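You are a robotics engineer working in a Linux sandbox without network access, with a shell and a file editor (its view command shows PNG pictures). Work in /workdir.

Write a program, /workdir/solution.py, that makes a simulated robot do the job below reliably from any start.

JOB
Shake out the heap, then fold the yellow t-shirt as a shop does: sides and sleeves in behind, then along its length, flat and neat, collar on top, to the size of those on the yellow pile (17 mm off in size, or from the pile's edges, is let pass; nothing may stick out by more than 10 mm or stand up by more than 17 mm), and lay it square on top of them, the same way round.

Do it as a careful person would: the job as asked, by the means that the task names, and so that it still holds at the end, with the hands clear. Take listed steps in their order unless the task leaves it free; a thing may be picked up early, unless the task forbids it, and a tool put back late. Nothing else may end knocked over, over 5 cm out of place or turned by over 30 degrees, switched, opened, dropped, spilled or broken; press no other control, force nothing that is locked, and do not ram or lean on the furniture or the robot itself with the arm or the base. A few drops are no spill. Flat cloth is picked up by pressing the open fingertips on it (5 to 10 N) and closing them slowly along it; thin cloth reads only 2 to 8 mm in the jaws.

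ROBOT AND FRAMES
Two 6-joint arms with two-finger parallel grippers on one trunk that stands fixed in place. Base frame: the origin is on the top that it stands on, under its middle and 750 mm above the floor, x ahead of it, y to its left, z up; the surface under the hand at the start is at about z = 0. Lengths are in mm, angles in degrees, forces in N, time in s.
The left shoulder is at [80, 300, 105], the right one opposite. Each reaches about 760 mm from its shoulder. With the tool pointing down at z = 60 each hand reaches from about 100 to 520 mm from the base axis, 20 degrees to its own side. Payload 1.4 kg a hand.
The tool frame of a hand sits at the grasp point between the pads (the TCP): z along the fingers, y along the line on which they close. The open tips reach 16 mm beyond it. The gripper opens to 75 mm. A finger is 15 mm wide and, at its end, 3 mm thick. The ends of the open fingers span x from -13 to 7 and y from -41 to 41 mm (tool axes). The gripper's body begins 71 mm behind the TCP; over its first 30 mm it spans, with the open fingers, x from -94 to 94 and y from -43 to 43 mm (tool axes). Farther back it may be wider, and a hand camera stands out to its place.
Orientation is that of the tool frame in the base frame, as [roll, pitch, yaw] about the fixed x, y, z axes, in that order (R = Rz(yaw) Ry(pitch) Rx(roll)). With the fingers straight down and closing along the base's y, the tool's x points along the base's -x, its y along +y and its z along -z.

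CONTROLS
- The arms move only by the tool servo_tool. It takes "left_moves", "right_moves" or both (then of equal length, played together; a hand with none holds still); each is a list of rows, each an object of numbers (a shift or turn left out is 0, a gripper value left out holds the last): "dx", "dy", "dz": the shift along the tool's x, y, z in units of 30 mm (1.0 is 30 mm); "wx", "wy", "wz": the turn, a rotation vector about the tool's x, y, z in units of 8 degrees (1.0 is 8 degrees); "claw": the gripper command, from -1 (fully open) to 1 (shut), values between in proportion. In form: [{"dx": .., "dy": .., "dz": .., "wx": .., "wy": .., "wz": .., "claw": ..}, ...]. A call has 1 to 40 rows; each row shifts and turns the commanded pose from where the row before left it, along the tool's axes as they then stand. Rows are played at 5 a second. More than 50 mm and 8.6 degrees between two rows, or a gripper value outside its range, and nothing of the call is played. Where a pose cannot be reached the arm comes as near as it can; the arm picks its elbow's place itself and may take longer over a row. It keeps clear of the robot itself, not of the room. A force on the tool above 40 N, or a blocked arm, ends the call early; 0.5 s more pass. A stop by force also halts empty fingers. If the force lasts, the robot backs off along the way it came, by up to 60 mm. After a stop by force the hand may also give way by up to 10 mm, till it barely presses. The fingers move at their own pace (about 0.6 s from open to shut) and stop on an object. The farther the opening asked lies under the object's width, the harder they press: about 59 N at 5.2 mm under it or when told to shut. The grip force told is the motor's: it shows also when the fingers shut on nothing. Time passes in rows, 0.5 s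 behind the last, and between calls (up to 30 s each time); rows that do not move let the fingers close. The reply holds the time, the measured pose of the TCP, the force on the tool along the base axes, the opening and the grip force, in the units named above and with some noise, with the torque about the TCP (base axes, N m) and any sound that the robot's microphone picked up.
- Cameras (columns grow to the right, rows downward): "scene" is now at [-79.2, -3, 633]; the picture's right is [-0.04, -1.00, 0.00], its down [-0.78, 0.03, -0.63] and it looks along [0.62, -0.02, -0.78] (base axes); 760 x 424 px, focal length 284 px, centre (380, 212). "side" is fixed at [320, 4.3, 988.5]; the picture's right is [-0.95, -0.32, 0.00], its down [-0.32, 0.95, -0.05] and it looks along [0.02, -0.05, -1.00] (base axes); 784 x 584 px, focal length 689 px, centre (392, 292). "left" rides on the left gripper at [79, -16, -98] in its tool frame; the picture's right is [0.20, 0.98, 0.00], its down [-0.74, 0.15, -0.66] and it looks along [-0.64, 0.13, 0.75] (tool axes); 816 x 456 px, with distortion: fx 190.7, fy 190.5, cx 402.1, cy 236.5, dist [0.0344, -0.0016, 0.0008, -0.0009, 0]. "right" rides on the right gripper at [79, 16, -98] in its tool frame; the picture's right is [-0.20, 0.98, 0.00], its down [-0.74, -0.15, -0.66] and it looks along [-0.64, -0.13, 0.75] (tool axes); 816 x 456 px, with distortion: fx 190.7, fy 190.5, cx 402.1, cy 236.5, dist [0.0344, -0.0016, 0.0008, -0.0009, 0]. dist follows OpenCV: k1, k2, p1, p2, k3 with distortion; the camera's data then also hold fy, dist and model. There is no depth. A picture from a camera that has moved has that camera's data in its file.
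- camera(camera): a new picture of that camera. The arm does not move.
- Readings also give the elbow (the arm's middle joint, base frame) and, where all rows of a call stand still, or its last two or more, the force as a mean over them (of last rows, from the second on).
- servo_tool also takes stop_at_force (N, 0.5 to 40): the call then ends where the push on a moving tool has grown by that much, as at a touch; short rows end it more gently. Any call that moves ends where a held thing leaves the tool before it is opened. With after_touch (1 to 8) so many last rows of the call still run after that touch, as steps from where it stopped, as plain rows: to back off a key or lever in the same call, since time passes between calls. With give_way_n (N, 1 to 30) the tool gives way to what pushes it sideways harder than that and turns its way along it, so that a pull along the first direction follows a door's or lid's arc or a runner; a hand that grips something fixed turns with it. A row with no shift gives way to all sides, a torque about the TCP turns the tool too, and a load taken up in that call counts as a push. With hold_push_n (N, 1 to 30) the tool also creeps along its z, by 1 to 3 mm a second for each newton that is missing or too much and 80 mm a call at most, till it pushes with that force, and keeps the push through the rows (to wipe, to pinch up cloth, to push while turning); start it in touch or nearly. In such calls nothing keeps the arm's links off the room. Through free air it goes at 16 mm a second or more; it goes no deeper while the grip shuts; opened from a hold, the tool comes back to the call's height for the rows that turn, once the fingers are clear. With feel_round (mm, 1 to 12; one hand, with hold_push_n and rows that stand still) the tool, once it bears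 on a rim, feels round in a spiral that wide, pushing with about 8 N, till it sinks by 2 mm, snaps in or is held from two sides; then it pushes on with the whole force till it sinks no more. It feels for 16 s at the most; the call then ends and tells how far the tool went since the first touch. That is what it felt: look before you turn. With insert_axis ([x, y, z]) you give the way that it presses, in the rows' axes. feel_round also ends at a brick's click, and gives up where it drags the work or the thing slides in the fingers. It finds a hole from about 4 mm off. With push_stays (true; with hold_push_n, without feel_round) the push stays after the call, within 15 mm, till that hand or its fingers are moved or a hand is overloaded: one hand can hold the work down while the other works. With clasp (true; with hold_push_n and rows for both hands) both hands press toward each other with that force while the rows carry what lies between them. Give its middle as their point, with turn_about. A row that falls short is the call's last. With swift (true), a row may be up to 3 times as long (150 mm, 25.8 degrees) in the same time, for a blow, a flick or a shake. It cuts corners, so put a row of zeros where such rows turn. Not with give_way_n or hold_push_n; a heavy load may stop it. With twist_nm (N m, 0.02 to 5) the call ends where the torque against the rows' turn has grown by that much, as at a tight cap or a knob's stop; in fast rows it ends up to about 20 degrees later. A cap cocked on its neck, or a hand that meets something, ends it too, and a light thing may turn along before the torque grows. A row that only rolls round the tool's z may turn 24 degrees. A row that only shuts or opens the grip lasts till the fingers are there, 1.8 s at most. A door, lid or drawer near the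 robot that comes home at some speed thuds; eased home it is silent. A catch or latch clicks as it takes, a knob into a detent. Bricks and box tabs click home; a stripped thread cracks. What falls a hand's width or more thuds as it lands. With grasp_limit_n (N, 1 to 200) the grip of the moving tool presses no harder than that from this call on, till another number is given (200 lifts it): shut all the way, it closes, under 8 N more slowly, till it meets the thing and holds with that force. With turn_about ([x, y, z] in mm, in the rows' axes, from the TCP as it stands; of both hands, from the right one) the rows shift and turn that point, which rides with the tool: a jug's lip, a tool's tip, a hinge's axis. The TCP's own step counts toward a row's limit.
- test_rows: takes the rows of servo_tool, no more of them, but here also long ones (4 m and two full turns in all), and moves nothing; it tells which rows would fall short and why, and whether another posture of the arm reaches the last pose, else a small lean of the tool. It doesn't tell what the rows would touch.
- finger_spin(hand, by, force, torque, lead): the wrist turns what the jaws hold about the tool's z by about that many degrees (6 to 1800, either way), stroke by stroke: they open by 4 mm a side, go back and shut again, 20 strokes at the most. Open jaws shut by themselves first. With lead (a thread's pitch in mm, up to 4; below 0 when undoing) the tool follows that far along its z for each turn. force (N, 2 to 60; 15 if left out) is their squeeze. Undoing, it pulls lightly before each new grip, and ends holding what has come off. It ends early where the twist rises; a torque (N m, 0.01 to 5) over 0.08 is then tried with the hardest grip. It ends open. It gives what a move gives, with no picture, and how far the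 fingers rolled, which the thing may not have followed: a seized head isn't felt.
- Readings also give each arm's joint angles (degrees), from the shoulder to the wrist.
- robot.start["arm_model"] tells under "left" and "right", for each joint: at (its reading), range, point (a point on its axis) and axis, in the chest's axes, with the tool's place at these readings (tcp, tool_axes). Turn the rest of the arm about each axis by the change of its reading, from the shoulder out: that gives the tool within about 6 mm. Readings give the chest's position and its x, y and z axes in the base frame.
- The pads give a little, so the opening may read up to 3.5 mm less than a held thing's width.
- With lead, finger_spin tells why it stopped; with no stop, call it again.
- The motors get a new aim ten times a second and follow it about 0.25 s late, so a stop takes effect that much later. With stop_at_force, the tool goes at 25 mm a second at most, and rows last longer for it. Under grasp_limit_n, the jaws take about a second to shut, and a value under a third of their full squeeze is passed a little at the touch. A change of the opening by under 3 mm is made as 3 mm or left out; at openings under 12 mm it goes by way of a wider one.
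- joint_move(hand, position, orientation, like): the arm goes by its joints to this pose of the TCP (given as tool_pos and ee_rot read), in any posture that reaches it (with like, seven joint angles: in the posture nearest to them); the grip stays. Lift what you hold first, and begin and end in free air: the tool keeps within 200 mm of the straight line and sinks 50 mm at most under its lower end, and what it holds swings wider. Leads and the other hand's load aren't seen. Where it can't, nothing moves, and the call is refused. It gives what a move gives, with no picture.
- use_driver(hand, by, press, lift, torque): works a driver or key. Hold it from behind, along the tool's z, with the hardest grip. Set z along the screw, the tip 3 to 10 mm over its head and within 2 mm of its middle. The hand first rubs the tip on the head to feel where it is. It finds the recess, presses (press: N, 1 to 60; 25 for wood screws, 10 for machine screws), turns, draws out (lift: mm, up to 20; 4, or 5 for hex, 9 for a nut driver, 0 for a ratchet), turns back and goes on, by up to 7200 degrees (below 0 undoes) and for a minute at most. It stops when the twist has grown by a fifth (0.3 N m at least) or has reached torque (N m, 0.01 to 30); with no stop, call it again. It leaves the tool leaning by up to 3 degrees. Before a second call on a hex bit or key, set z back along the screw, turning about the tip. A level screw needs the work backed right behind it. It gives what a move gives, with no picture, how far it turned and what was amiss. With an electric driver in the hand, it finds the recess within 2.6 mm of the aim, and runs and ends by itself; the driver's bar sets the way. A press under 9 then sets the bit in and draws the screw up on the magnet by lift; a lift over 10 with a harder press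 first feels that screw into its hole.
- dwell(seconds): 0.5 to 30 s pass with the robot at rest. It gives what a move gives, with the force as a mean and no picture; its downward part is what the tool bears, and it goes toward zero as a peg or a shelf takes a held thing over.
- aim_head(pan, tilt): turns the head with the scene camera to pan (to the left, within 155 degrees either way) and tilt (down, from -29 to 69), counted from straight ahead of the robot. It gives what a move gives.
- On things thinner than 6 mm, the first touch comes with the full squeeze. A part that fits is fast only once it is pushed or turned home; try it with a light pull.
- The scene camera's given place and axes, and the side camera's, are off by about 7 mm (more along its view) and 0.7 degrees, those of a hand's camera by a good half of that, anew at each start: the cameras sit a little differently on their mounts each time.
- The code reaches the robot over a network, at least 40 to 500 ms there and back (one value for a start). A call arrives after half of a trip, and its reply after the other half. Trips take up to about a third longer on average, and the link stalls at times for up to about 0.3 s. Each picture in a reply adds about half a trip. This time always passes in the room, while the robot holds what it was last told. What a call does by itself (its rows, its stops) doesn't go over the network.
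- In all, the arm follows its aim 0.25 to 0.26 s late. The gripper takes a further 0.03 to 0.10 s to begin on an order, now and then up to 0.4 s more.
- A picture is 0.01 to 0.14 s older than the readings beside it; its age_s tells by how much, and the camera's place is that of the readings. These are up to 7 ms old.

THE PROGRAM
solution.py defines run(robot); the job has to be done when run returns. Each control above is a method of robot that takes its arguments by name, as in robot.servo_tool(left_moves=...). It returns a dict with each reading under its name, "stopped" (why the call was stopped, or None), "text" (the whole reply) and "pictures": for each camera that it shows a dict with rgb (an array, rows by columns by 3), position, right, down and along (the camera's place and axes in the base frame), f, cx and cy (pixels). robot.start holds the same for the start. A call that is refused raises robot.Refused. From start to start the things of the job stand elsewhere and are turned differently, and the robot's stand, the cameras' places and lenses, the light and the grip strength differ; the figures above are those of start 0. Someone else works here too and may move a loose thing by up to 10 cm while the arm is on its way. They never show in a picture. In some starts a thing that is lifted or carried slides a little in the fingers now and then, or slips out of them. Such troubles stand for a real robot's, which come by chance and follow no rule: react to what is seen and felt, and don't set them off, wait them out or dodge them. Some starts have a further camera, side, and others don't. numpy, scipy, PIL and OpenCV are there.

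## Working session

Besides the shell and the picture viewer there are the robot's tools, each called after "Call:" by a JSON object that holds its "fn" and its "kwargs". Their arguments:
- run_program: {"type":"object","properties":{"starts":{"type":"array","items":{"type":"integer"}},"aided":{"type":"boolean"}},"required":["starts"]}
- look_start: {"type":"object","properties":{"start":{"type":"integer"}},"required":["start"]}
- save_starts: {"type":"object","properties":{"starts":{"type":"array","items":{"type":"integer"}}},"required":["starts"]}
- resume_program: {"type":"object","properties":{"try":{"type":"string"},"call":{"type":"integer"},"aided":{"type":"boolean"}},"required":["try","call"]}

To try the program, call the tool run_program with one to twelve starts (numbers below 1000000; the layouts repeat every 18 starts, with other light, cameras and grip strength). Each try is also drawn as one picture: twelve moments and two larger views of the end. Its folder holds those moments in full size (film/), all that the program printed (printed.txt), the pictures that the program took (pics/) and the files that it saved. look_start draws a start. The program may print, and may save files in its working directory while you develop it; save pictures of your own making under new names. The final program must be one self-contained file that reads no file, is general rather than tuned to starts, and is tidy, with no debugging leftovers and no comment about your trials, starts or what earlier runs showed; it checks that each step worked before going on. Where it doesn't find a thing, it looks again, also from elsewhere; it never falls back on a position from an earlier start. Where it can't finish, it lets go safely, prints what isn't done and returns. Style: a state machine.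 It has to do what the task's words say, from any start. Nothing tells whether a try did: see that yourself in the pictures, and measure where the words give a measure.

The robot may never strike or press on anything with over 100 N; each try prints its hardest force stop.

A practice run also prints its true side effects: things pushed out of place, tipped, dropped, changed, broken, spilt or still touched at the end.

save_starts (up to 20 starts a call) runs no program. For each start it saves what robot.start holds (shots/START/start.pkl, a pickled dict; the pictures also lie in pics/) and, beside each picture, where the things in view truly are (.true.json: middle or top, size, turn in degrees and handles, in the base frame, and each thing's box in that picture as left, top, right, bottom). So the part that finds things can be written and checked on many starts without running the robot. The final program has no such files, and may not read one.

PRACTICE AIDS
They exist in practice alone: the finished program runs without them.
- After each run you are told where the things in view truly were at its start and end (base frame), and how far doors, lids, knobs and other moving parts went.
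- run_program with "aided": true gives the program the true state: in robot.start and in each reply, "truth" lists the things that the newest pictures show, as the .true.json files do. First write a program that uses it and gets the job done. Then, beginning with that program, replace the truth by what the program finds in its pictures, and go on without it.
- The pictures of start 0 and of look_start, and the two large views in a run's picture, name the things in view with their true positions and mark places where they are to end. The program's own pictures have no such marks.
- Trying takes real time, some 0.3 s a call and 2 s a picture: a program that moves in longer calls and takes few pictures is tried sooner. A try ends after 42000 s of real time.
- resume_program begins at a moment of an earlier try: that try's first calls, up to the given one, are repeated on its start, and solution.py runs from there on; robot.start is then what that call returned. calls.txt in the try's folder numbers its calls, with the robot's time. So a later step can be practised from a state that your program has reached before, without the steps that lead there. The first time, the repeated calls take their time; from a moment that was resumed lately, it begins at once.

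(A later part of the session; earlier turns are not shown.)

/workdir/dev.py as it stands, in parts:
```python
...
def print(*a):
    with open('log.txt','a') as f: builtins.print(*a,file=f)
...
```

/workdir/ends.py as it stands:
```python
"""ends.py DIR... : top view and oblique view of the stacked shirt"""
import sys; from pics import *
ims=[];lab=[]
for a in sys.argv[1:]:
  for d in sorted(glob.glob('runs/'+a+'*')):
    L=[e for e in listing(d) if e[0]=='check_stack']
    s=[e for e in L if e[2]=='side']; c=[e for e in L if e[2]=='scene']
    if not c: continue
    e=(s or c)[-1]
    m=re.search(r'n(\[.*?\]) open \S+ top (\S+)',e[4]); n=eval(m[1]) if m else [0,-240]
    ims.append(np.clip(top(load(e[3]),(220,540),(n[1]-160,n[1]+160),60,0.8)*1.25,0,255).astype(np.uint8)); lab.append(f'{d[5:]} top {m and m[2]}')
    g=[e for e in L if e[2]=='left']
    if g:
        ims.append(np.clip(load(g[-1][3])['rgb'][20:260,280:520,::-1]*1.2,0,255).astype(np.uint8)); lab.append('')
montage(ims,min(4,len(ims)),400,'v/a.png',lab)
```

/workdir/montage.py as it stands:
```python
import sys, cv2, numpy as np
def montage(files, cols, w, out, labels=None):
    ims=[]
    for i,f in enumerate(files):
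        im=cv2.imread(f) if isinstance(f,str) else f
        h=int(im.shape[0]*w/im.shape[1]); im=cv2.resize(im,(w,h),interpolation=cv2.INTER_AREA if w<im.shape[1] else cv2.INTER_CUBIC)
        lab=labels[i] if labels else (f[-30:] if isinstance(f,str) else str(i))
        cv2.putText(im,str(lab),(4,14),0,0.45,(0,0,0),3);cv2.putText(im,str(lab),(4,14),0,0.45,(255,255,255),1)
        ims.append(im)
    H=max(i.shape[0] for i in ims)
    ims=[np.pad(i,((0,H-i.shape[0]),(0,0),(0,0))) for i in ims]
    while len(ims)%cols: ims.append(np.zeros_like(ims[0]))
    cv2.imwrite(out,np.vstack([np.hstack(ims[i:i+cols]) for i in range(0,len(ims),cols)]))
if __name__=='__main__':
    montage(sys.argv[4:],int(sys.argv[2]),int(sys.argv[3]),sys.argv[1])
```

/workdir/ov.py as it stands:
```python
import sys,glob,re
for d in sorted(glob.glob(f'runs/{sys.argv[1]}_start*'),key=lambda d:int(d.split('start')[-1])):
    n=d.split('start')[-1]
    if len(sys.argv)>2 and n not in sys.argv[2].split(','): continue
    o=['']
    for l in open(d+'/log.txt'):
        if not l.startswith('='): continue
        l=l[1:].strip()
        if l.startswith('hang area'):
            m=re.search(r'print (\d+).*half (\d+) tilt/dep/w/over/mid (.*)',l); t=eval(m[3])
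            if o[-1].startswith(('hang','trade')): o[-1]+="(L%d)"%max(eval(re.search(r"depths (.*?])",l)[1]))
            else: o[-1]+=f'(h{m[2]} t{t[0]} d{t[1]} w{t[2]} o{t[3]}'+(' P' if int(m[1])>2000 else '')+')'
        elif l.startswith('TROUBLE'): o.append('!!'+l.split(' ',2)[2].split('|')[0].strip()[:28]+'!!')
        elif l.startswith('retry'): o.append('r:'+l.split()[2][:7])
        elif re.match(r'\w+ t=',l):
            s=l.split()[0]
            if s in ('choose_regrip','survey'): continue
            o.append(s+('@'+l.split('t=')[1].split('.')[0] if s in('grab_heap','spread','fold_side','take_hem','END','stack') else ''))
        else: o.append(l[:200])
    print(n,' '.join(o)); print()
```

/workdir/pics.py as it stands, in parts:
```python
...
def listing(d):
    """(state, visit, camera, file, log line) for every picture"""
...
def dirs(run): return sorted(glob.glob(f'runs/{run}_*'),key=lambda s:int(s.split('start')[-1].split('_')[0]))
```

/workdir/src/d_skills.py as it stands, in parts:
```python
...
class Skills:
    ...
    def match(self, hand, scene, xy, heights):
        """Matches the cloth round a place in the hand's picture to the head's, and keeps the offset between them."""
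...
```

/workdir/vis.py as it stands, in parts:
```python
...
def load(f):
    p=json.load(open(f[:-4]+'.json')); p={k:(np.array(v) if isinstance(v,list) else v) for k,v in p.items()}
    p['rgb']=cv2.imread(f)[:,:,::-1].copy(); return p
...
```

```bash
cd /workdir && python ov.py 055 | cut -c1-1500; cat pics.py
```

```text
144  park_tray park_tray grab_heap@22 hang(L203) hang(L460) stretch(h234 t0 d267 w294 o0) lay_lower_edge(h234 t2 d242 w276 o3) take_hem@100 hem half 138(h142 t-10 d345 w222 o116 P) spread@114 check_spread spread [408, 161, 214, 208, -1] [179, -3] fold_side@127 r:fingers !!a move ended short of its go!! fold_side@159 fold_side@180 fold_length strip [407, 86, 3] [172, -10] [[91, -87], [85, -85], [83, -85], [83, -95]] corners [322, 89] [306, -89] across [73, -68] check_folded bundle [210, 172, 183] [409, 8] pile [237, 195] fetch_tray fetch_tray sight_pile stack@242 fold end [-109, 70] fold end [-103, -71] r:clear !!no clear way for the arm!! stack@256 fold end [-110, 70] fold end [-103, -70] r:clear !!no clear way for the arm!! STOP END@264

145  park_tray grab_heap@10 hang(L222) hang(L501) stretch(h218 t-2 d242 w300 o-1) lay_lower_edge(h218 t2 d258 w306 o-6) take_hem@88 hem half 141(h145 t2 d392 w252 o97 P) spread@106 check_spread spread [381, 157, 202, 250, 3] [157, -2] fold_side@120 fold_side@142 fold_length strip [384, 91, 3] [151, -2] [[85, -83], [92, -91], [94, -93], [98, -93]] corners [336, 97] [339, -108] across [70, -66] check_folded bundle [233, 190, 183] [380, 2] pile [233, 193] fetch_tray fetch_tray sight_pile stack@212 fold end [-113, 80] fold end [-113, -80] across [83, -84] check_stack return_tray END@280

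146  park_tray park_tray grab_heap@27 hang(L336) hang(L449) stretch(h222 t28 d184 w270 o86 P) trade(L285) stretch(h183 t-16 d244 w282 o4) lay_lower_edge(h183 t6 d262 w294 o-3) take_hem@143 hem half 141(h145 t-20 d357 w264 o55 P) spread@170 check_spread spread [369, 160, 206, 244, 3] [155, -5] fold_side@185 fold_side@211 fold_length strip [379, 89, 3] [152, -2] [[83, -82], [90, -90], [95, -95], [109, -97]] corners [313, 108] [319, -110] across [68, -66] check_folded bundle [215, 194, 187] [379, 5] pile [231, 192] fetch_tray fetch_tray sight_pile !!the cloth is no longer where!! sight_pile !!the cloth is no longer where!! sight_pile !!the cloth is no longer where!! STOP END@314

147  park_tray park_tray grab_heap@26 hang(L317) hang(L402) stretch(h182 t-18 d163 w276 o110) trade(L221) stretch(h219 t34 d243 w276 o104) trade(L378) stretch(h210 t-4 d277 w282 o6 P) lay_lower_edge(h210 t-2 d255 w258 o12) take_hem@176 hem half 134(h140 t34 d368 w234 o19) turn_over take_hem@201 hem half 135(h140 t-24 d319 w306 o5 P) spread@226 check_spread spread [368, 148, 162, 186, -2] [163, -9] fold_side@239 fold_side@261 fold_length strip [372, 96, -8] [150, 8] [[84, -82], [99, -96], [105, -95], [80, -61]] !!no cloth is seen on the tabl!! fold_length !!an edge is not where it was !! fold_length !!an edge is not where it was !! STOP END@303

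148  park_tray park_tray grab_heap@23 hang(L382) hang(L208) hang(L176) hang(L537) stretch(h219 t6 d235 w252 o25) lay_lower_edge(h219 t-4 d242 w234 o37) take_hem@137 hem half 134(h140 t-10 d403 w228 o24 P) lay_lower_edge(h140 t-12 d397 w222 o19 P) take_hem@161 !!the hem does not lie open!! park_tray grab_heap@169 hang(L241) hang(L483) stretch(h223 t2 d283 w294 o2) lay_lower_edge(h223 t2 d256 w270 o10) take_hem@248 hem half 139(h143 t-26 d340 w240 o110 P) spread@268 check_spread spread [394, 156, 208, 192, -3] [140, -5] fold_side@286 fold_side@306 fold_length strip [400, 89, -7] [133, 11] [[80, -76], [89, -93], [97, -90], [105, -87]] corners [296, 91] [297, -75] across [64, -62] check_folded bundle [204, 185, 176] [342, -8] pile [231, 190] fetch_tray fetch_tray sight_pile stack@372 fold end [-100, 76] fold end [-104, -75] across [79, -80] check_stack return_tray END@426

149  park_tray park_tray grab_heap@26 hang(L364) hang(L458) stretch(h199 t10 d208 w246 o83 P) trade(L281) stretch(h220 t4 d226 w288 o5) lay_lower_edge(h220 t-6 d245 w294 o-1) take_hem@139 hem half 140(h144 t20 d369 w258 o79 P) spread@155 check_spread spread [362, 158, 190, 198, 3] [166, 3] fold_side@170 fold_side@187 fold_length strip [395, 91, 4] [168, -3] [[84, -87], [93, -91], [93, -95], [77, -88]] corners [321, 95] [318, -100] across [68, -71] check_folded bundle [215, 194, 184] [405, 16] pile [223, 191] fetch_tray fetch_tray sight_pile stack@262 fold end [-105, 81] fold end [-108, -81] r:move fold end [-102, 82] fold end [-108, -82] r:move fold end [-100, 82] fold end [-108, -82] r:move !!a move ended short of its go!! stack@314 fold end [-100, 82] fold end [-109, -83] across [85, -85] check_stack return_tray END@368

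150  park_tray park_tray grab_heap@23 hang(L365) hang(L410) stretch(h221 t28 d138 w252 o16) trade(L207) stretch(h114 t16 d62 w234 o4) untwist hang(L512) stretch(h221 t12 d143 w282 o120) trade(L235) stretch(h219 t-10 d206 w198 o179) trade(L319) stretch(h243 t8 d201 w228 o100 P) trade(L310) stretch(h233 t0 d246 w288 o-3) lay_lower_edge(h233 t-2 d231 w276 o1) take_hem@261 hem half 141(h145 t2 d334 w294 o62 P) spread@276 check_spread spread [395, 159, 190, 202, 6] [158, -2] fold_side@294 fold_side@308 fold_length strip [400, 91, 6] [146, -2] [[91, -85], [91, -92], [91, -94], [91, -107]] corners [313, 100] [306, -103] across [78, -69] check_folded bundle [223, 207, 190] [372, 22] pile [231, 194] fetch_tray fetch_tray sight_pile stack@374 fold end [-115, 84] fold end [-104, -84] across [87, -86] check_stack return_tray !!the tray's rim is not where !! return_tray !!the tray's rim is not where !! return_tray !!the tray's rim is not where !! STOP END@437

151  park_tray grab_heap@10 hang(L252) hang(L503) stretch(h201 t-8 d308 w300 o6) lay_lower_edge(h201 t-2 d346 w324 o-2) take_hem@94 hem half 141(h145 t20 d285 w222 o40) trade(L318) stretch(h182 t-24 d125 w294 o107) untwist hang(L436) stretch(h180 t-26 d271 w252 o66 P) trade(L349) stretch(h219 t-4 d222 w276 o9) lay_lower_edge(h219 t0 d268 w306 o-12) take_hem@215 hem half 142(h146 t-8 d379 w276 o69 P) spread@231 check_spread spread [355, 159, 204, 188, -2] [150, 1] fold_side@244 r:fingers fold_side@274 fold_length strip [397, 88, -4] [160, 6] [[80, -78], [89, -90], [92, -91], [93, -111]] r:move strip [397, 89, -4] [157, 6] [[79, -81], [91, -91], [93, -91], [96, -111]] corners [330, 113] [310, -108] across [61, -64] check_folded bundle [217, 203, 160] [394, -9] pile [232, 192] fetch_tray fetch_tray sight_pile stack@363 fold end [-121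, 77] fold end [-91, -85] r:move fold end [-119, 79] fold end [-98, -84] across [83, -85] check_stack return_tray !!the tray's rim is not where !! return_tray !!the tray's rim is not where !! return_tray !!the tray's rim is not where !! STOP END@445

152  park_tray grab_heap@10 hang(L210) hang(L474) stretch(h180 t-18 d318 w294 o4) lay_lower_edge(h180 t2 d313 w258 o2) take_hem@85 hem half 130(h140 t-4 d399 w252 o89 P) spread@111 check_spread spread [416, 155, 194, 198, 1] [164, 7] fold_side@125 r:fingers fold_side@161 fold_length strip [407, 89, -3] [166, 26] [[75, -80], [89, -90], [99, -92], [110, -99]] corners [342, 115] [328, -116] across [65, -66] check_folded bundle [236, 209, 181] [407, 10] pile [236, 197] fetch_tray fetch_tray sight_pile stack@234 fold end [-109, 89] fold end [-114, -88] across [91, -94] !!no clear way for the arm!! stack@256 fold end [-107, 88] fold end [-107, -90] r:move fold end [-106, 88] fold end [-109, -88] across [94, -94] !!no clear way for the arm!! stack@289 fold end [-106, 88] fold end [-109, -89] across [96, -95] !!no clear way for the arm!! STOP END@297

153  park_tray grab_heap@12 hang(L386) hang(L440) stretch(h222 t24 d184 w276 o76 P) trade(L310) stretch(h192 t-2 d241 w282 o8) lay_lower_edge(h192 t-6 d265 w294 o2) take_hem@129 hem half 142(h146 t-12 d387 w270 o66 P) spread@152 check_spread spread [392, 154, 226, 190, 2] [144, 6] fold_side@166 fold_side@193 fold_length strip [399, 88, 2] [141, 0] [[78, -82], [89, -88], [95, -89], [98, -85]] r:fingers strip [396, 89, 3] [145, -2] [[76, -86], [89, -89], [94, -91], [96, -87]] corners [322, 117] [302, -94] across [63, -78] check_folded bundle [235, 192, 183] [366, 17] pile [232, 192] fetch_tray fetch_tray sight_pile stack@295 fold end [-109, 84] fold end [-121, -82] r:fingers fold end [-112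, 83] fold end [-118, -83] r:fingers fold end [-109, 85] fold end [-120, -84] r:fingers !!the fingers hold nothing!! stack@343 fold end [-110, 84] fold end [-121, -84] r:fingers fold end [-110, 85] fold end [-120, -84] r:fingers fold end [-109, 85] fold end [-121, -84] r:fingers !!the fingers hold nothing!! stack@389 fold end [-111, 85] fold end [-121, -84] r:fingers fold end [-110, 85] fold end [-121, -84] r:fingers fold end [-109, 86] fold end [-120, -84] r:fingers !!the fingers hold nothing!! STOP END@431

154  park_tray park_tray grab_heap@24 hang(L345) hang(L402) stretch(h200 t32 d180 w258 o22) trade(L219) stretch(h142 t22 d170 w132 o138) trade(L230) stretch(h199 t18 d141 w258 o53) trade(L255) stretch(h197 t40 d272 w234 o117) trade(L322) stretch(h220 t14 d210 w258 o93) trade(L296) stretch(h221 t0 d232 w288 o-6) lay_lower_edge(h221 t0 d230 w270 o0) take_hem@235 hem half 142(h146 t-24 d321 w264 o9) turn_over take_hem@267 hem half 140(h144 t-8 d316 w294 o25 P) spread@290 check_spread spread [376, 157, 210, 192, -3] [168, 7] fold_side@303 fold_side@319 fold_length strip [384, 94, -2] [154, 7] [[84, -78], [94, -94], [94, -101], [99, -97]] r:clear !!no clear way for the arm!! fold_length strip [384, 94, -2] [154, 7] [[85, -78], [94, -94], [95, -101], [99, -97]] corners [254, 51] [265, -42] across [72, -62] check_folded bundle [194, 202, 206] [377, 19] pile [234, 192] fetch_tray fetch_tray sight_pile stack@395 fold end [-120, 37] fold end [-113, -42] r:clear !!no clear way for the arm!! stack@403 fold end [-120, 50] fold end [-115, -32] r:clear !!no clear way for the arm!! STOP END@405

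155  park_tray park_tray grab_heap@27 hang(L344) hang(L411) stretch(h220 t22 d207 w258 o87 P) trade(L311) stretch(h203 t2 d255 w294 o-1) lay_lower_edge(h203 t0 d260 w294 o0) take_hem@145 hem half 145(h149 t-18 d373 w240 o73 P) spread@171 check_spread spread [443, 159, 216, 208, 7] [147, -20] fold_side@185 fold_side@206 fold_length strip [442, 86, 7] [142, -30] [[77, -82], [86, -85], [91, -91], [93, -99]] corners [322, 115] [318, -89] across [62, -68] check_folded bundle [214, 185, 195] [383, 3] pile [232, 191] fetch_tray fetch_tray sight_pile !!the cloth is no longer where!! sight_pile !!the cloth is no longer where!! sight_pile !!the cloth is no longer where!! STOP END@300

"""pictures of a run by state: usage pics.py RUN STATE CAMERA which(last/first/all) [starts] [max]"""
import sys,glob,re,cv2,numpy as np
from montage import montage
from vis import load,top
def listing(d):
    """(state, visit, camera, file, log line) for every picture"""
    txt=open(d+'/log.txt').read()
    files={c:sorted(glob.glob(d+f'/pics/*_{c}.png')) for c in ('scene','side','left','right')}
    files={c:f[max(len(f)-txt.count('] camera '+c),0):] for c,f in files.items()}
    out=[]; state=None; visit=0
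    for l in open(d+'/log.txt'):
        m=re.match(r'= (\w+) t=',l)
        if m: state=m[1]; visit+=1
        m=re.search(r'\] camera (\w+)',l)
        if m and files[m[1]]: out.append((state,visit,m[1],files[m[1]].pop(0),l))
    return out
def dirs(run): return sorted(glob.glob(f'runs/{run}_*'),key=lambda s:int(s.split('start')[-1].split('_')[0]))
```

```bash
cd /workdir && python stages.py 055 "" check_spread,fold_length,check_folded
```

```text
(no output)
```

View /workdir/v/a.png

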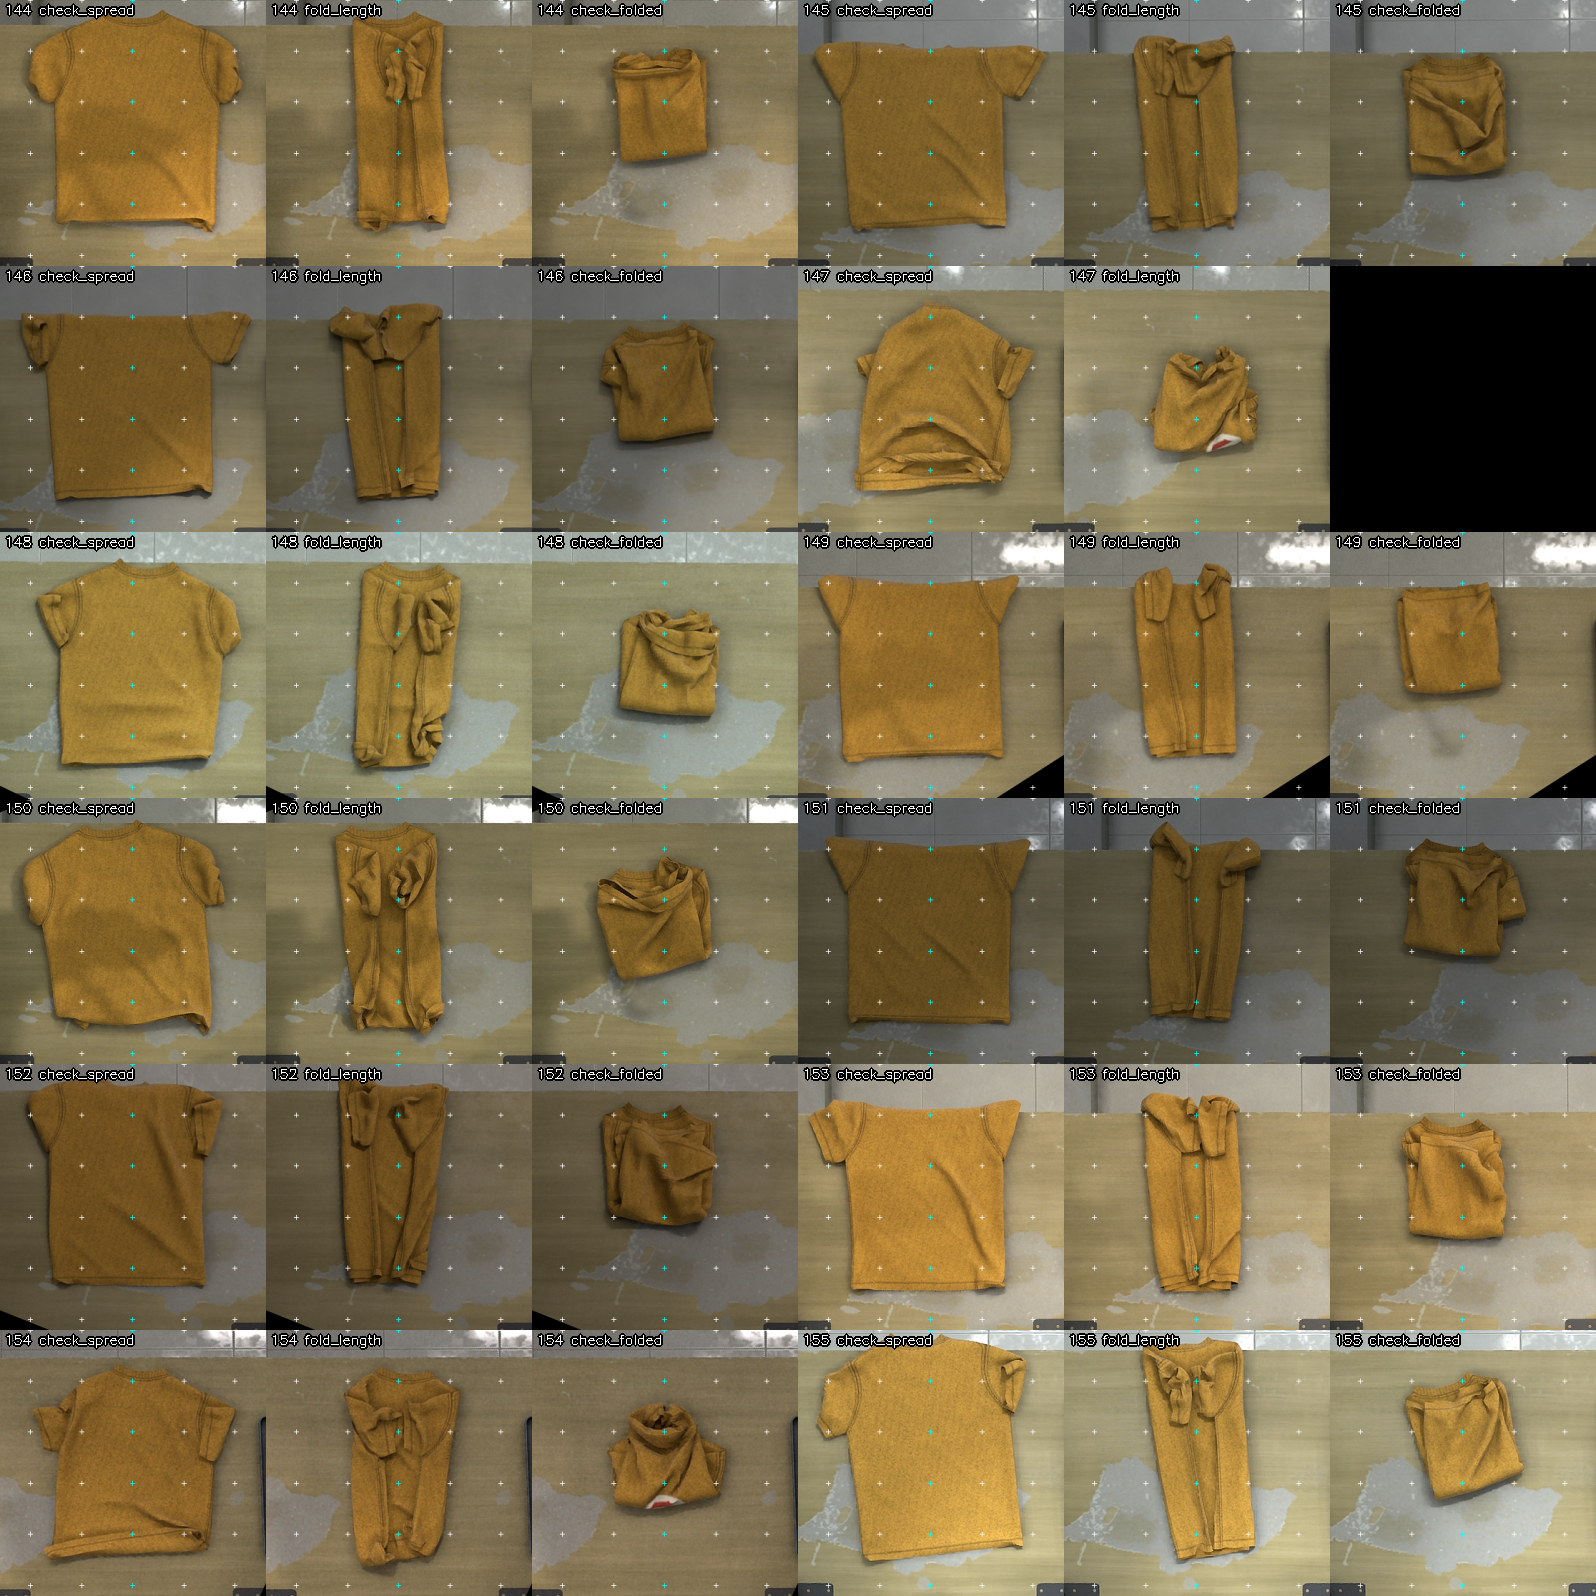

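```bash
cd /workdir && cat > hemv.py <<'E'
"""hemv.py RUN starts: pictures of the last take_hem"""
import sys; from pics import *
ims=[];lab=[]
for d in dirs(sys.argv[1]):
    n=d.split('start')[-1]
    if n not in sys.argv[2].split(','): continue
    L=[e for e in listing(d) if e[0]=='take_hem']; L=[e for e in L if e[1]==L[-1][1]]
    s=[e for e in L if e[2]=='scene']
    ims.append(top(load(s[0][3]),(130,550),(-230,230),6,1.0)); lab.append(n)
    for cam in ('left','right'):
        ims.append(load([e for e in L if e[2]==cam][-1][3])['rgb'][40:420,190:620,::-1]); lab.append(cam)
    ims.append(load(s[-1][3])['rgb'][0:424,160:600,::-1]); lab.append('hang')
montage([np.clip(i*1.3,0,255).astype(np.uint8) for i in ims],4,390,'v/a.png',lab)
E
python hemv.py 055 144,148,150,154; for n in 144 145 146 148 149 150 151 152 153 155; do echo $n $(grep -A1 -E "^= (check_spread|fold_length|check_folded|check_stack)" runs/055_start$n/log.txt | grep -o "top [0-9.]*"); done
```

```text
144 top 30.0 top 49.0 top 46.0
145 top 22.0 top 40.0 top 54.0 top 85.0
146 top 26.0 top 39.0 top 49.0
148 top 33.0 top 42.0 top 57.0 top 94.0
149 top 18.0 top 50.0 top 42.0 top 88.0
150 top 37.0 top 45.0 top 54.0 top 92.0
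151 top 16.0 top 52.0 top 44.0 top 92.0
152 top 21.0 top 33.0 top 48.0
153 top 24.0 top 39.0 top 62.0
155 top 26.0 top 34.0 top 45.0
```

View /workdir/v/a.png

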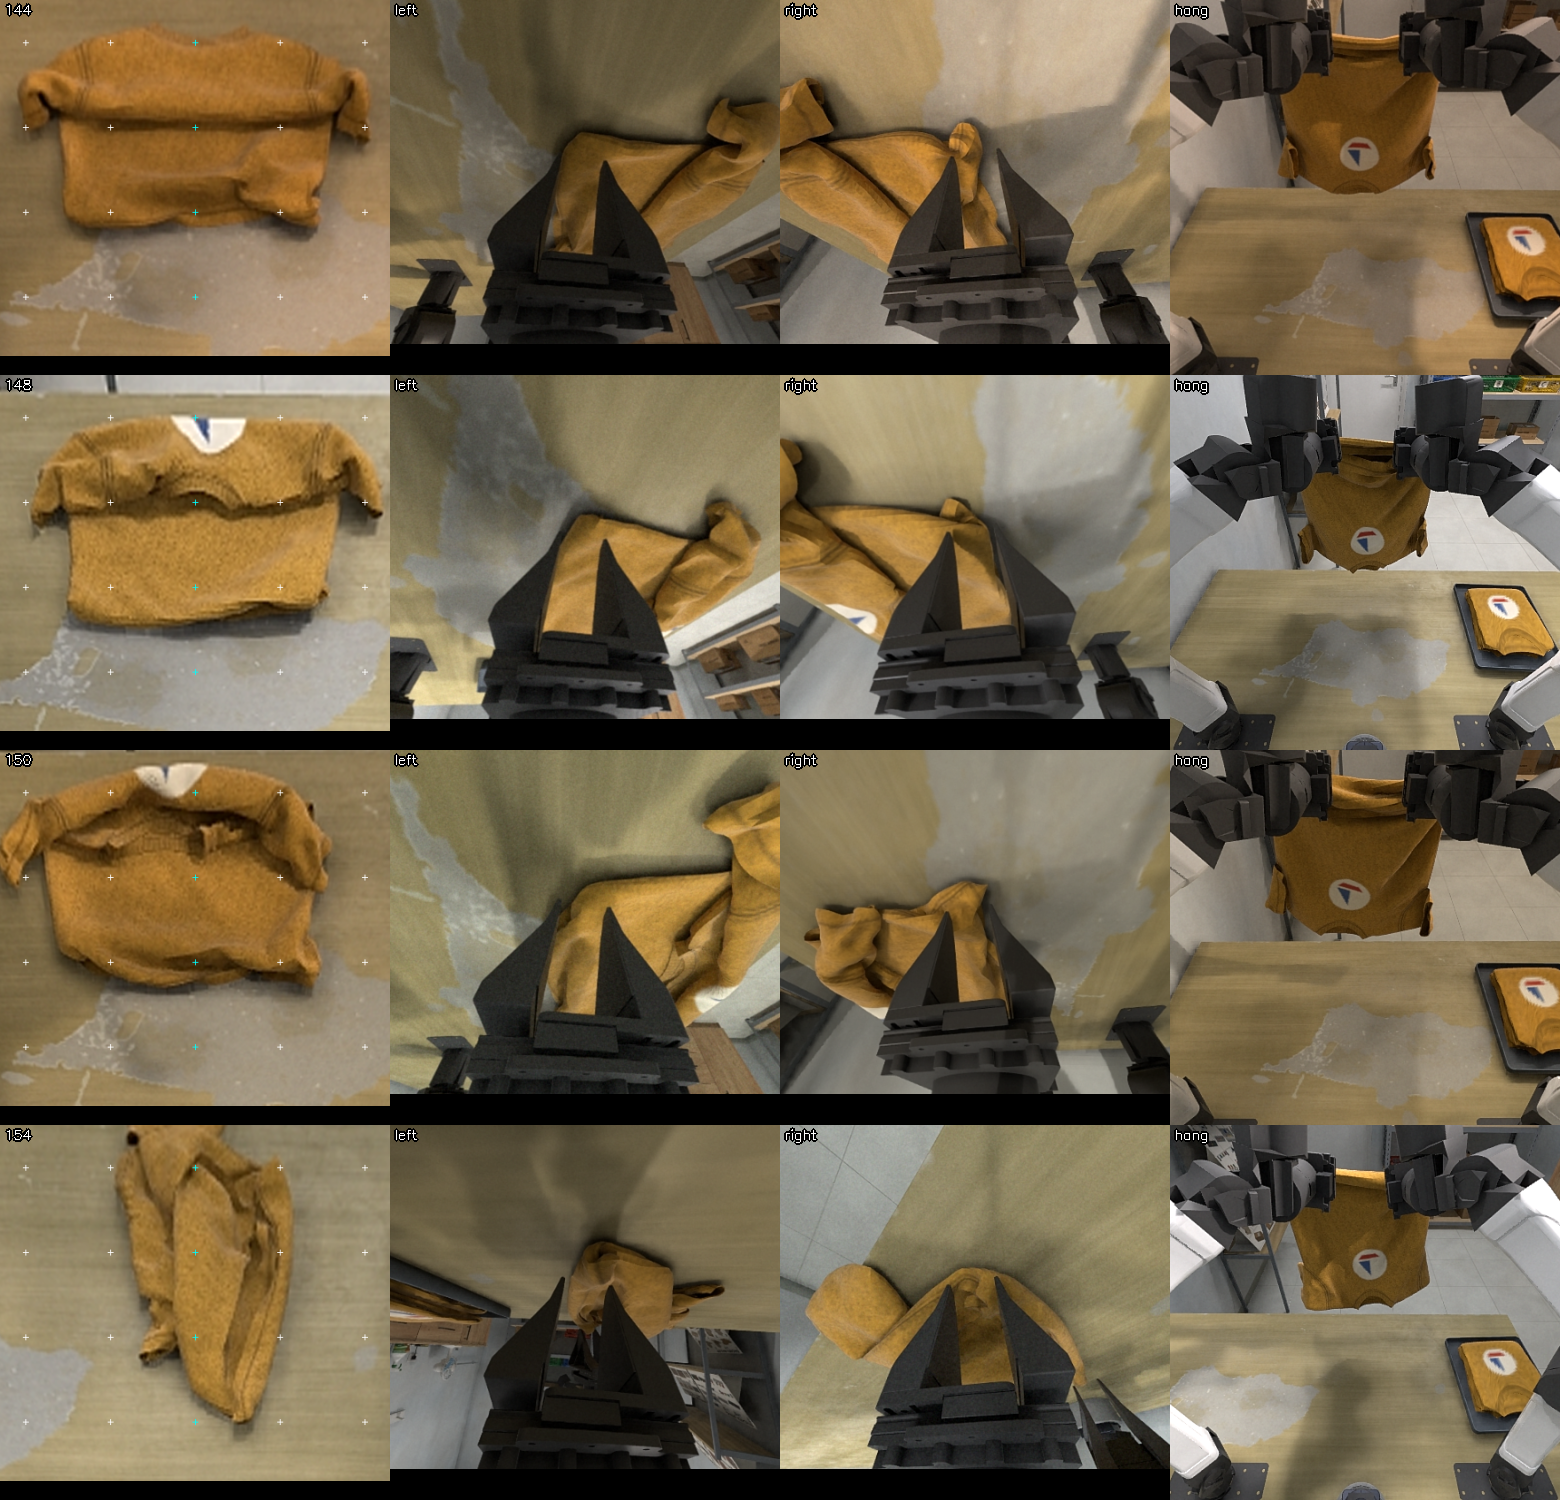

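```bash
cd /workdir && cat > hemstat.py <<'E'
import sys,re
from pics import *
for run in sys.argv[1].split(','):
  for d in dirs(run):
    L=open(d+'/log.txt').read().split('\n'); st=''; 
    for i,l in enumerate(L):
        m=re.match(r'= (\w+) t=',l)
        if m: st=m[1]
        if st=='take_hem' and 'hang area' in l:
            g=[re.findall(r' g([\d.]+)/',k) for k in L[i-6:i] if ' g' in k and '|' in k][-1]
            nxt=[k for k in L[i+1:i+30] if k.startswith('=')][:3]
            t=[re.search(r'\[\[.*',k)[0] for k in L[i:i+25] if 'camera side' in k][:1] if 'spread' in nxt[0] else ''
            print(d[5:],g,l[9:].split('half')[0],nxt[0].split()[1],nxt[-1][4:] if 'spread' in nxt[0] else '',t)
E
python hemstat.py 046,055
```

```text
046_start126 ['2.2', '2.2'] area 93k print 6921 at [30, 199] depths [345, 378, 408, 402, 396, 411]  spread spread [428, 155, 184, 202, 3] [115, -8] ['[[132,-161,3],[127,138,4],[408,195,1],[446,-189,1]] n[547,22,2] open 0.91 top 33.0']
046_start127 ['2.0', '1.7'] area 90k print 5157 at [24, 201] depths [337, 373, 400, 394, 388, 388]  spread spread [413, 156, 210, 194, 3] [114, 9] ['[[120,-154,3],[116,144,7],[467,204,2],[477,-144,3]] n[527,22,-21] open 0.92 top 23.0']
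046_start129 ['2.2', '2.8'] area 96k print 0 at None depths [356, 395, 398, 392, 383, 374]  turn_over  
046_start130 ['2.4', '2.1'] area 86k print 5463 at [12, 226] depths [333, 351, 357, 357, 366, 342]  choose_regrip  
046_start132 ['2.4', '2.9'] area 89k print 5022 at [-6, 211] depths [381, 393, 375, 375, 381, 354]  spread spread [428, 153, 206, 198, -1] [117, -10] ['[[119,-153,2],[135,146,7],[421,177,1],[444,-178,1]] n[546,-4,3] open 0.92 top 31.0']
046_start134 ['4.9', '2.4'] area 69k print 5724 at [49, 270] depths [291, 309, 321, 327, 318, 321]  choose_regrip  
046_start136 ['2.5', '1.6'] area 92k print 6111 at [50, 203] depths [358, 376, 391, 400, 397, 394]  spread spread [449, 161, 202, 256, 8] [116, -10] ['[[144,-163,2],[113,137,9],[402,200,2],[492,-211,8]] n[547,41,2] open 0.96 top 32.0']
046_start137 ['3.6', '1.9'] area 95k print 0 at None depths [334, 376, 409, 415, 412, 388]  choose_regrip  
046_start137 ['1.7', '2.3'] area 94k print 4302 at [-44, 329] depths [341, 407, 425, 425, 422, 413]  choose_regrip  
046_start138 ['2.5', '2.5'] area 96k print 0 at None depths [377, 398, 398, 392, 368, 341]  turn_over  
046_start139 ['2.6', '2.6'] area 89k print 4869 at [3, 205] depths [366, 378, 384, 396, 393, 360]  spread spread [432, 158, 220, 204, 1] [109, 12] ['[[118,-156,2],[120,151,12],[420,213,1],[411,-163,6]] n[537,5,2] open 0.94 top 34.0']
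046_start142 ['2.3', '2.9'] area 79k print 6255 at [-11, 239] depths [317, 374, 344, 362, 338, 299]  choose_regrip  
055_start144 ['2.3', '2.3'] area 84k print 6075 at [9, 249] depths [312, 342, 354, 354, 354, 339]  spread spread [408, 161, 214, 208, -1] [179, -3] ['[[148,-154,9],[167,133,2],[471,173,1],[454,-185,5]] n[570,-2,-6] open 0.9 top 30.0']
055_start145 ['2.6', '1.9'] area 99k print 6336 at [10, 202] depths [387, 396, 393, 381, 396, 369]  spread spread [381, 157, 202, 250, 3] [157, -2] ['[[160,-140,2],[154,142,3],[514,200,5],[502,-224,10]] n[521,20,-66] open 0.85 top 22.0']
055_start146 ['2.6', '2.9'] area 94k print 5094 at [-2, 226] depths [338, 371, 368, 374, 383, 365]  spread spread [369, 160, 206, 244, 3] [155, -5] ['[[163,-157,2],[148,147,4],[492,183,23],[509,-226,7]] n[518,19,-67] open 0.85 top 26.0']
055_start147 ['2.9', '1.7'] area 93k print 0 at None depths [306, 345, 384, 417, 411, 378]  turn_over  
055_start147 ['1.9', '3.1'] area 80k print 4365 at [-59, 295] depths [306, 324, 336, 360, 375, 369]  spread spread [368, 148, 162, 186, -2] [163, -9] ['[[192,-100,51],[192,134,18],[389,131,1],[439,-173,25]] n[526,-18,7] open 0.64 top 53.0']
055_start148 ['1.7', '1.8'] area 97k print 3573 at [40, 322] depths [391, 391, 406, 418, 406, 343]  choose_regrip  
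055_start148 ['2.1', '3.4'] area 86k print 6975 at [-5, 223] depths [324, 357, 372, 369, 366, 330]  spread spread [394, 156, 208, 192, -3] [140, -5] ['[[197,-147,2],[169,121,1],[481,156,19],[410,-160,1]] n[541,-22,2] open 0.83 top 33.0']
055_start149 ['2.5', '1.8'] area 89k print 6615 at [20, 206] depths [379, 397, 409, 373, 376, 358]  spread spread [362, 158, 190, 198, 3] [166, 3] ['[[169,-150,2],[161,161,4],[518,179,-15],[517,-153,-24]] n[523,29,-71] open 0.81 top 18.0']
055_start150 ['2.2', '2.4'] area 85k print 5310 at [31, 264] depths [317, 329, 335, 335, 326, 335]  spread spread [395, 159, 190, 202, 6] [158, -2] ['[[139,-136,9],[144,102,3],[421,177,3],[448,-130,1]] n[540,50,2] open 0.84 top 37.0']
055_start151 ['2.2', '2.2'] area 48k print 0 at None depths [318, 318, 312, 297, 282, 258]  choose_regrip  
055_start151 ['2.2', '2.5'] area 90k print 5112 at [-3, 214] depths [362, 383, 374, 383, 383, 356]  spread spread [355, 159, 204, 188, -2] [150, 1] ['[[160,-155,2],[163,158,13],[517,182,-19],[514,-154,-18]] n[522,1,-71] open 0.82 top 16.0']
055_start152 ['2.1', '2.4'] area 99k print 5301 at [2, 179] depths [381, 399, 399, 390, 405, 384]  spread spread [416, 155, 194, 198, 1] [164, 7] ['[[174,-149,3],[172,139,2],[541,161,1],[520,-130,15]] n[574,16,-23] open 0.86 top 21.0']
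055_start153 ['2.2', '2.1'] area 99k print 6390 at [22, 199] depths [359, 377, 404, 401, 386, 371]  spread spread [392, 154, 226, 190, 2] [144, 6] ['[[163,-148,8],[153,152,12],[505,229,2],[515,-134,-5]] n[517,15,-61] open 0.82 top 24.0']
055_start154 ['3.8', '2.2'] area 77k print 0 at None depths [289, 316, 337, 367, 373, 343]  turn_over  
055_start154 ['2.9', '3.8'] area 77k print 5517 at [-13, 298] depths [298, 316, 308, 326, 326, 334]  spread spread [376, 157, 210, 192, -3] [168, 7] ['[[209,-134,28],[175,164,7],[446,179,1],[452,-158,14]] n[527,-21,2] open 0.76 top 35.0']
055_start155 ['2.5', '2.0'] area 102k print 5256 at [39, 211] depths [361, 376, 391, 394, 391, 382]  spread spread [443, 159, 216, 208, 7] [147, -20] ['[[171,-171,2],[145,128,12],[450,180,1],[522,-145,21]] n[573,36,-9] open 0.94 top 26.0']
```

```bash
cd /workdir && cat > slv.py <<'E'
"""slv.py RUNS [starts]: the sleeves in the spread and in the strip"""
import sys; from pics import *
ims=[];lab=[]
for run in sys.argv[1].split(','):
  for d in dirs(run):
    n=d.split('start')[-1]
    if len(sys.argv)>2 and n not in sys.argv[2].split(','): continue
    L=listing(d); a=[e for e in L if e[0]=='check_spread' and e[2]=='side']; b=[e for e in L if e[0]=='fold_length' and e[2]=='side']
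    if not a or not b: continue
    A=top(load(a[-1][3]),(340,600),(-270,270),10,1.0); B=top(load(b[0][3]),(340,600),(-130,130),20,1.0)
    im=np.hstack([A,B]); im=np.clip(im*(150/np.percentile(im,80)),0,255).astype(np.uint8); cv2.putText(im,n,(5,20),0,0.7,(255,255,255),2); ims.append(im)
if len(ims)%2: ims.append(ims[0]*0)
cv2.imwrite('v/a.png',np.vstack([np.hstack(ims[i:i+2]) for i in range(0,len(ims),2)]))
E
python slv.py 046,055 126,127,132,136,139,144,145,148,150,152,154,155
```

```text
(no output)
```

View /workdir/v/a.png

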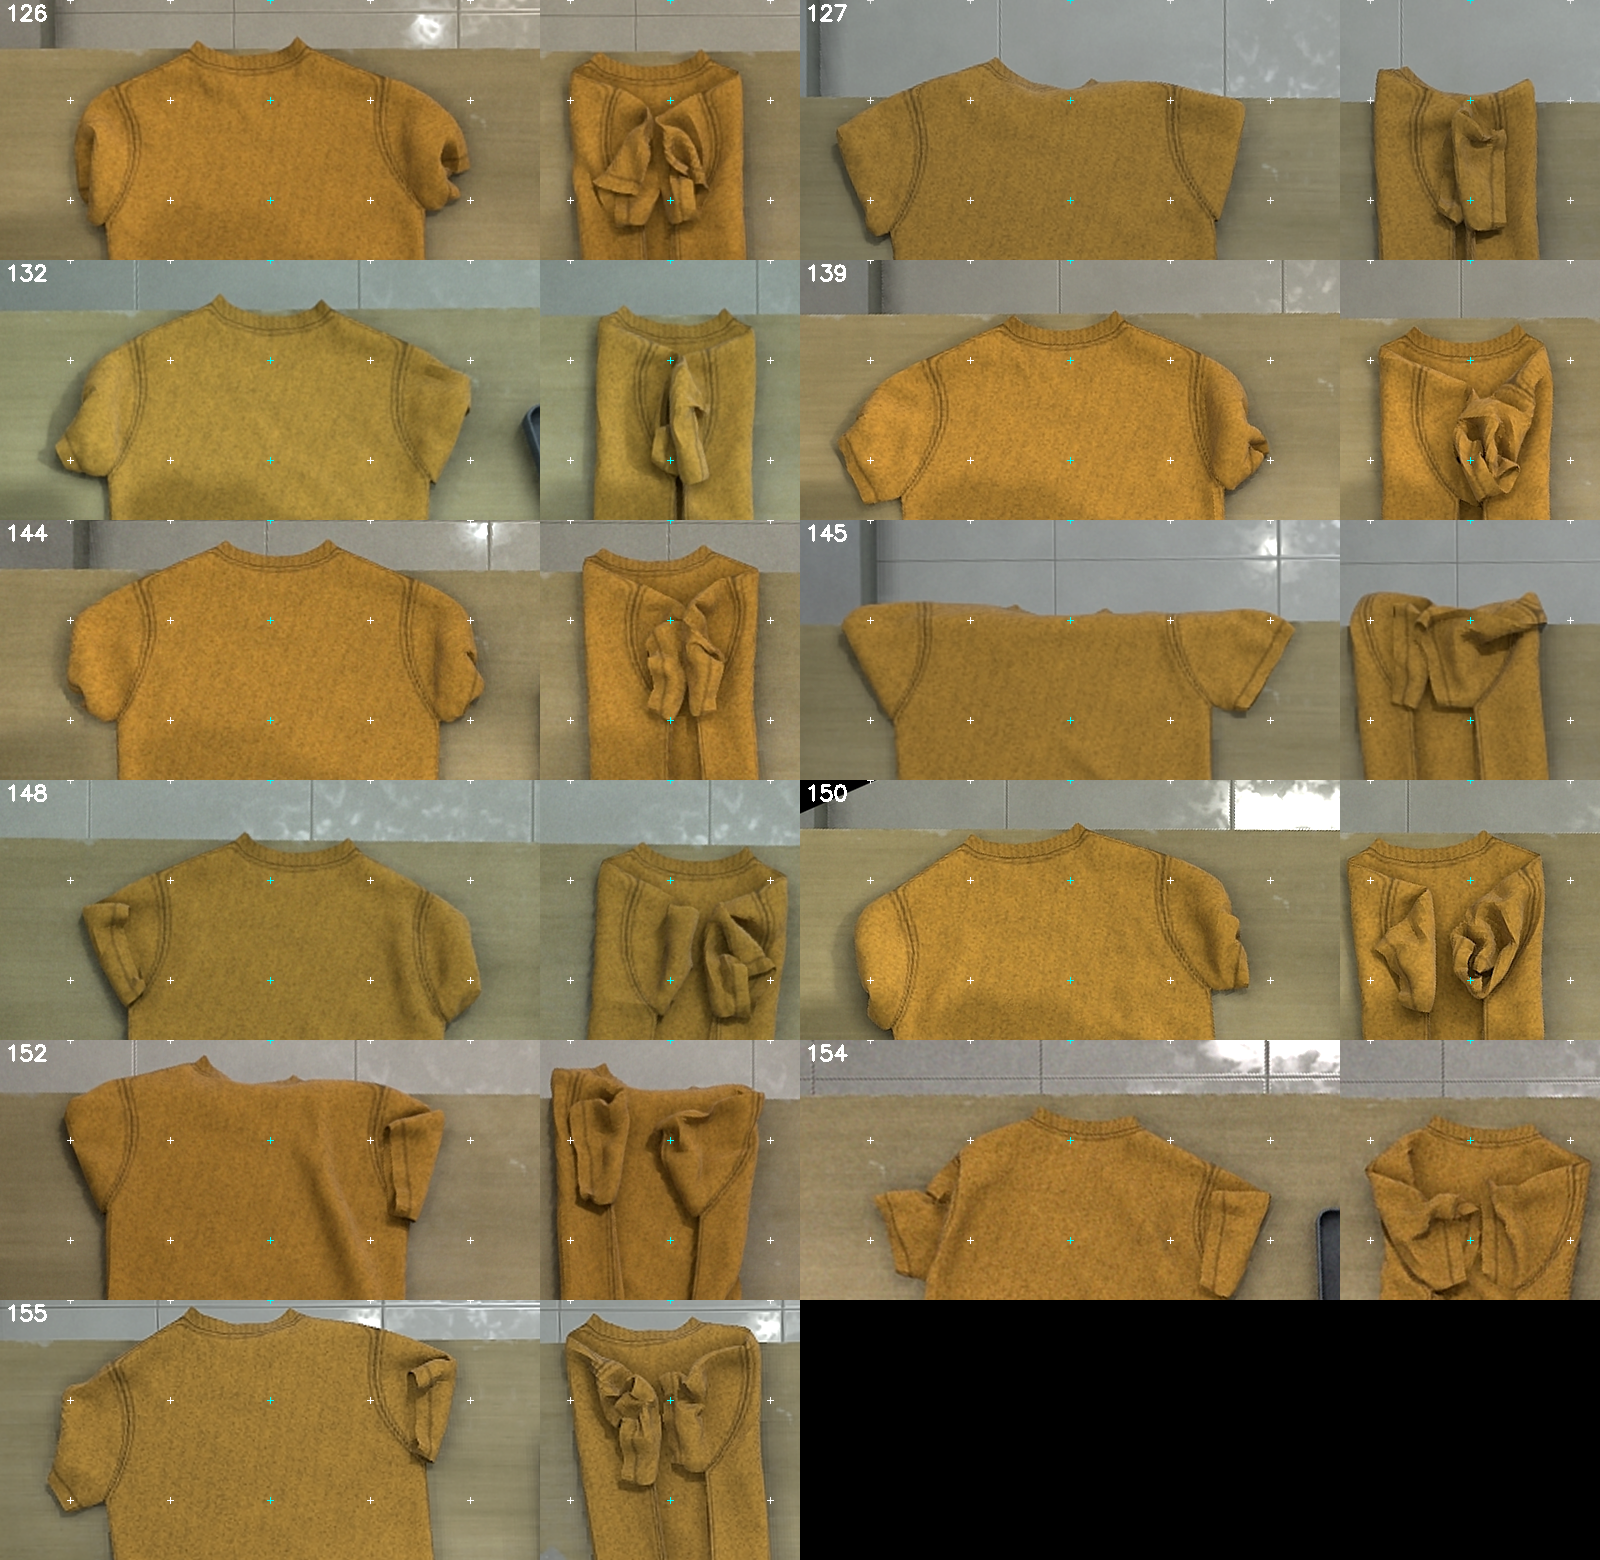

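```bash
cd /workdir && python ends.py 054 055_start145 055_start149 055_start148; grep -E "^=|top" runs/054_start139/log.txt | cut -c1-200; grep -A1 -E "^= (check_spread|fold_length|check_folded|check_stack)" runs/053_start139/log.txt | grep -o "top [0-9.]*"
```

```text
 #2 [3s t=] camera scene  [[447,0,4],[458,39,10],[398,-9,10],[391,-37,9]] n[463,11,2] open 0.26 top 45.0
= stack t=202.7 #2
 #4 [5s t=] camera scene  [[447,0,4],[458,39,10],[398,-9,10],[391,-37,9]] n[463,11,2] open 0.26 top 45.0
=   fold end [-107, 74]
=   fold end [-105, -74]
 #10 [81s t=] camera side  [[443,-4,5],[455,42,10],[398,-9,10],[391,-37,9]] n[463,10,2] open 0.26 top 38.0
 #11 [83s t=] camera scene  [[443,-4,5],[455,42,10],[398,-9,10],[391,-37,9]] n[463,10,2] open 0.26 top 38.0
=   across [79, -77]
 #15 [123s t=] camera side  [[408,-50,101],[397,45,82],[383,-20,127],[394,-48,141]] n[371,-4,67] open 0.09 top 284.0
 #16 [126s t=] camera scene  [[415,-50,101],[404,45,83],[387,-20,126],[398,-48,141]] n[378,-4,66] open 0.09 top 284.0
 #20 [167s t=] camera side  [[300,-301,107],[302,-209,88],[278,-268,127],[285,-298,146]] n[265,-259,73] open 0.09 top 295.0
 #22 [220s t=] camera side  [[344,-296,53],[317,-190,61],[340,-252,66],[370,-289,68]] n[290,-239,47] open 0.26 top 95.0
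 #23 [224s t=] camera scene  [[344,-296,53],[317,-190,61],[340,-252,66],[370,-289,68]] n[290,-239,47] open 0.26 top 95.0
= check_stack t=235.4 #26
 #27 [260s t=] camera side  [[344,-296,52],[317,-190,60],[340,-252,65],[369,-290,67]] n[291,-239,47] open 0.29 top 80.0
 #29 [261s t=] camera scene  [[344,-296,52],[317,-190,60],[340,-252,65],[369,-290,67]] n[291,-239,47] open 0.29 top 80.0
= return_tray t=249.8 #34
= STOP
= END t=249.8 real 270
top 21.0
top 37.0
top 45.0
```

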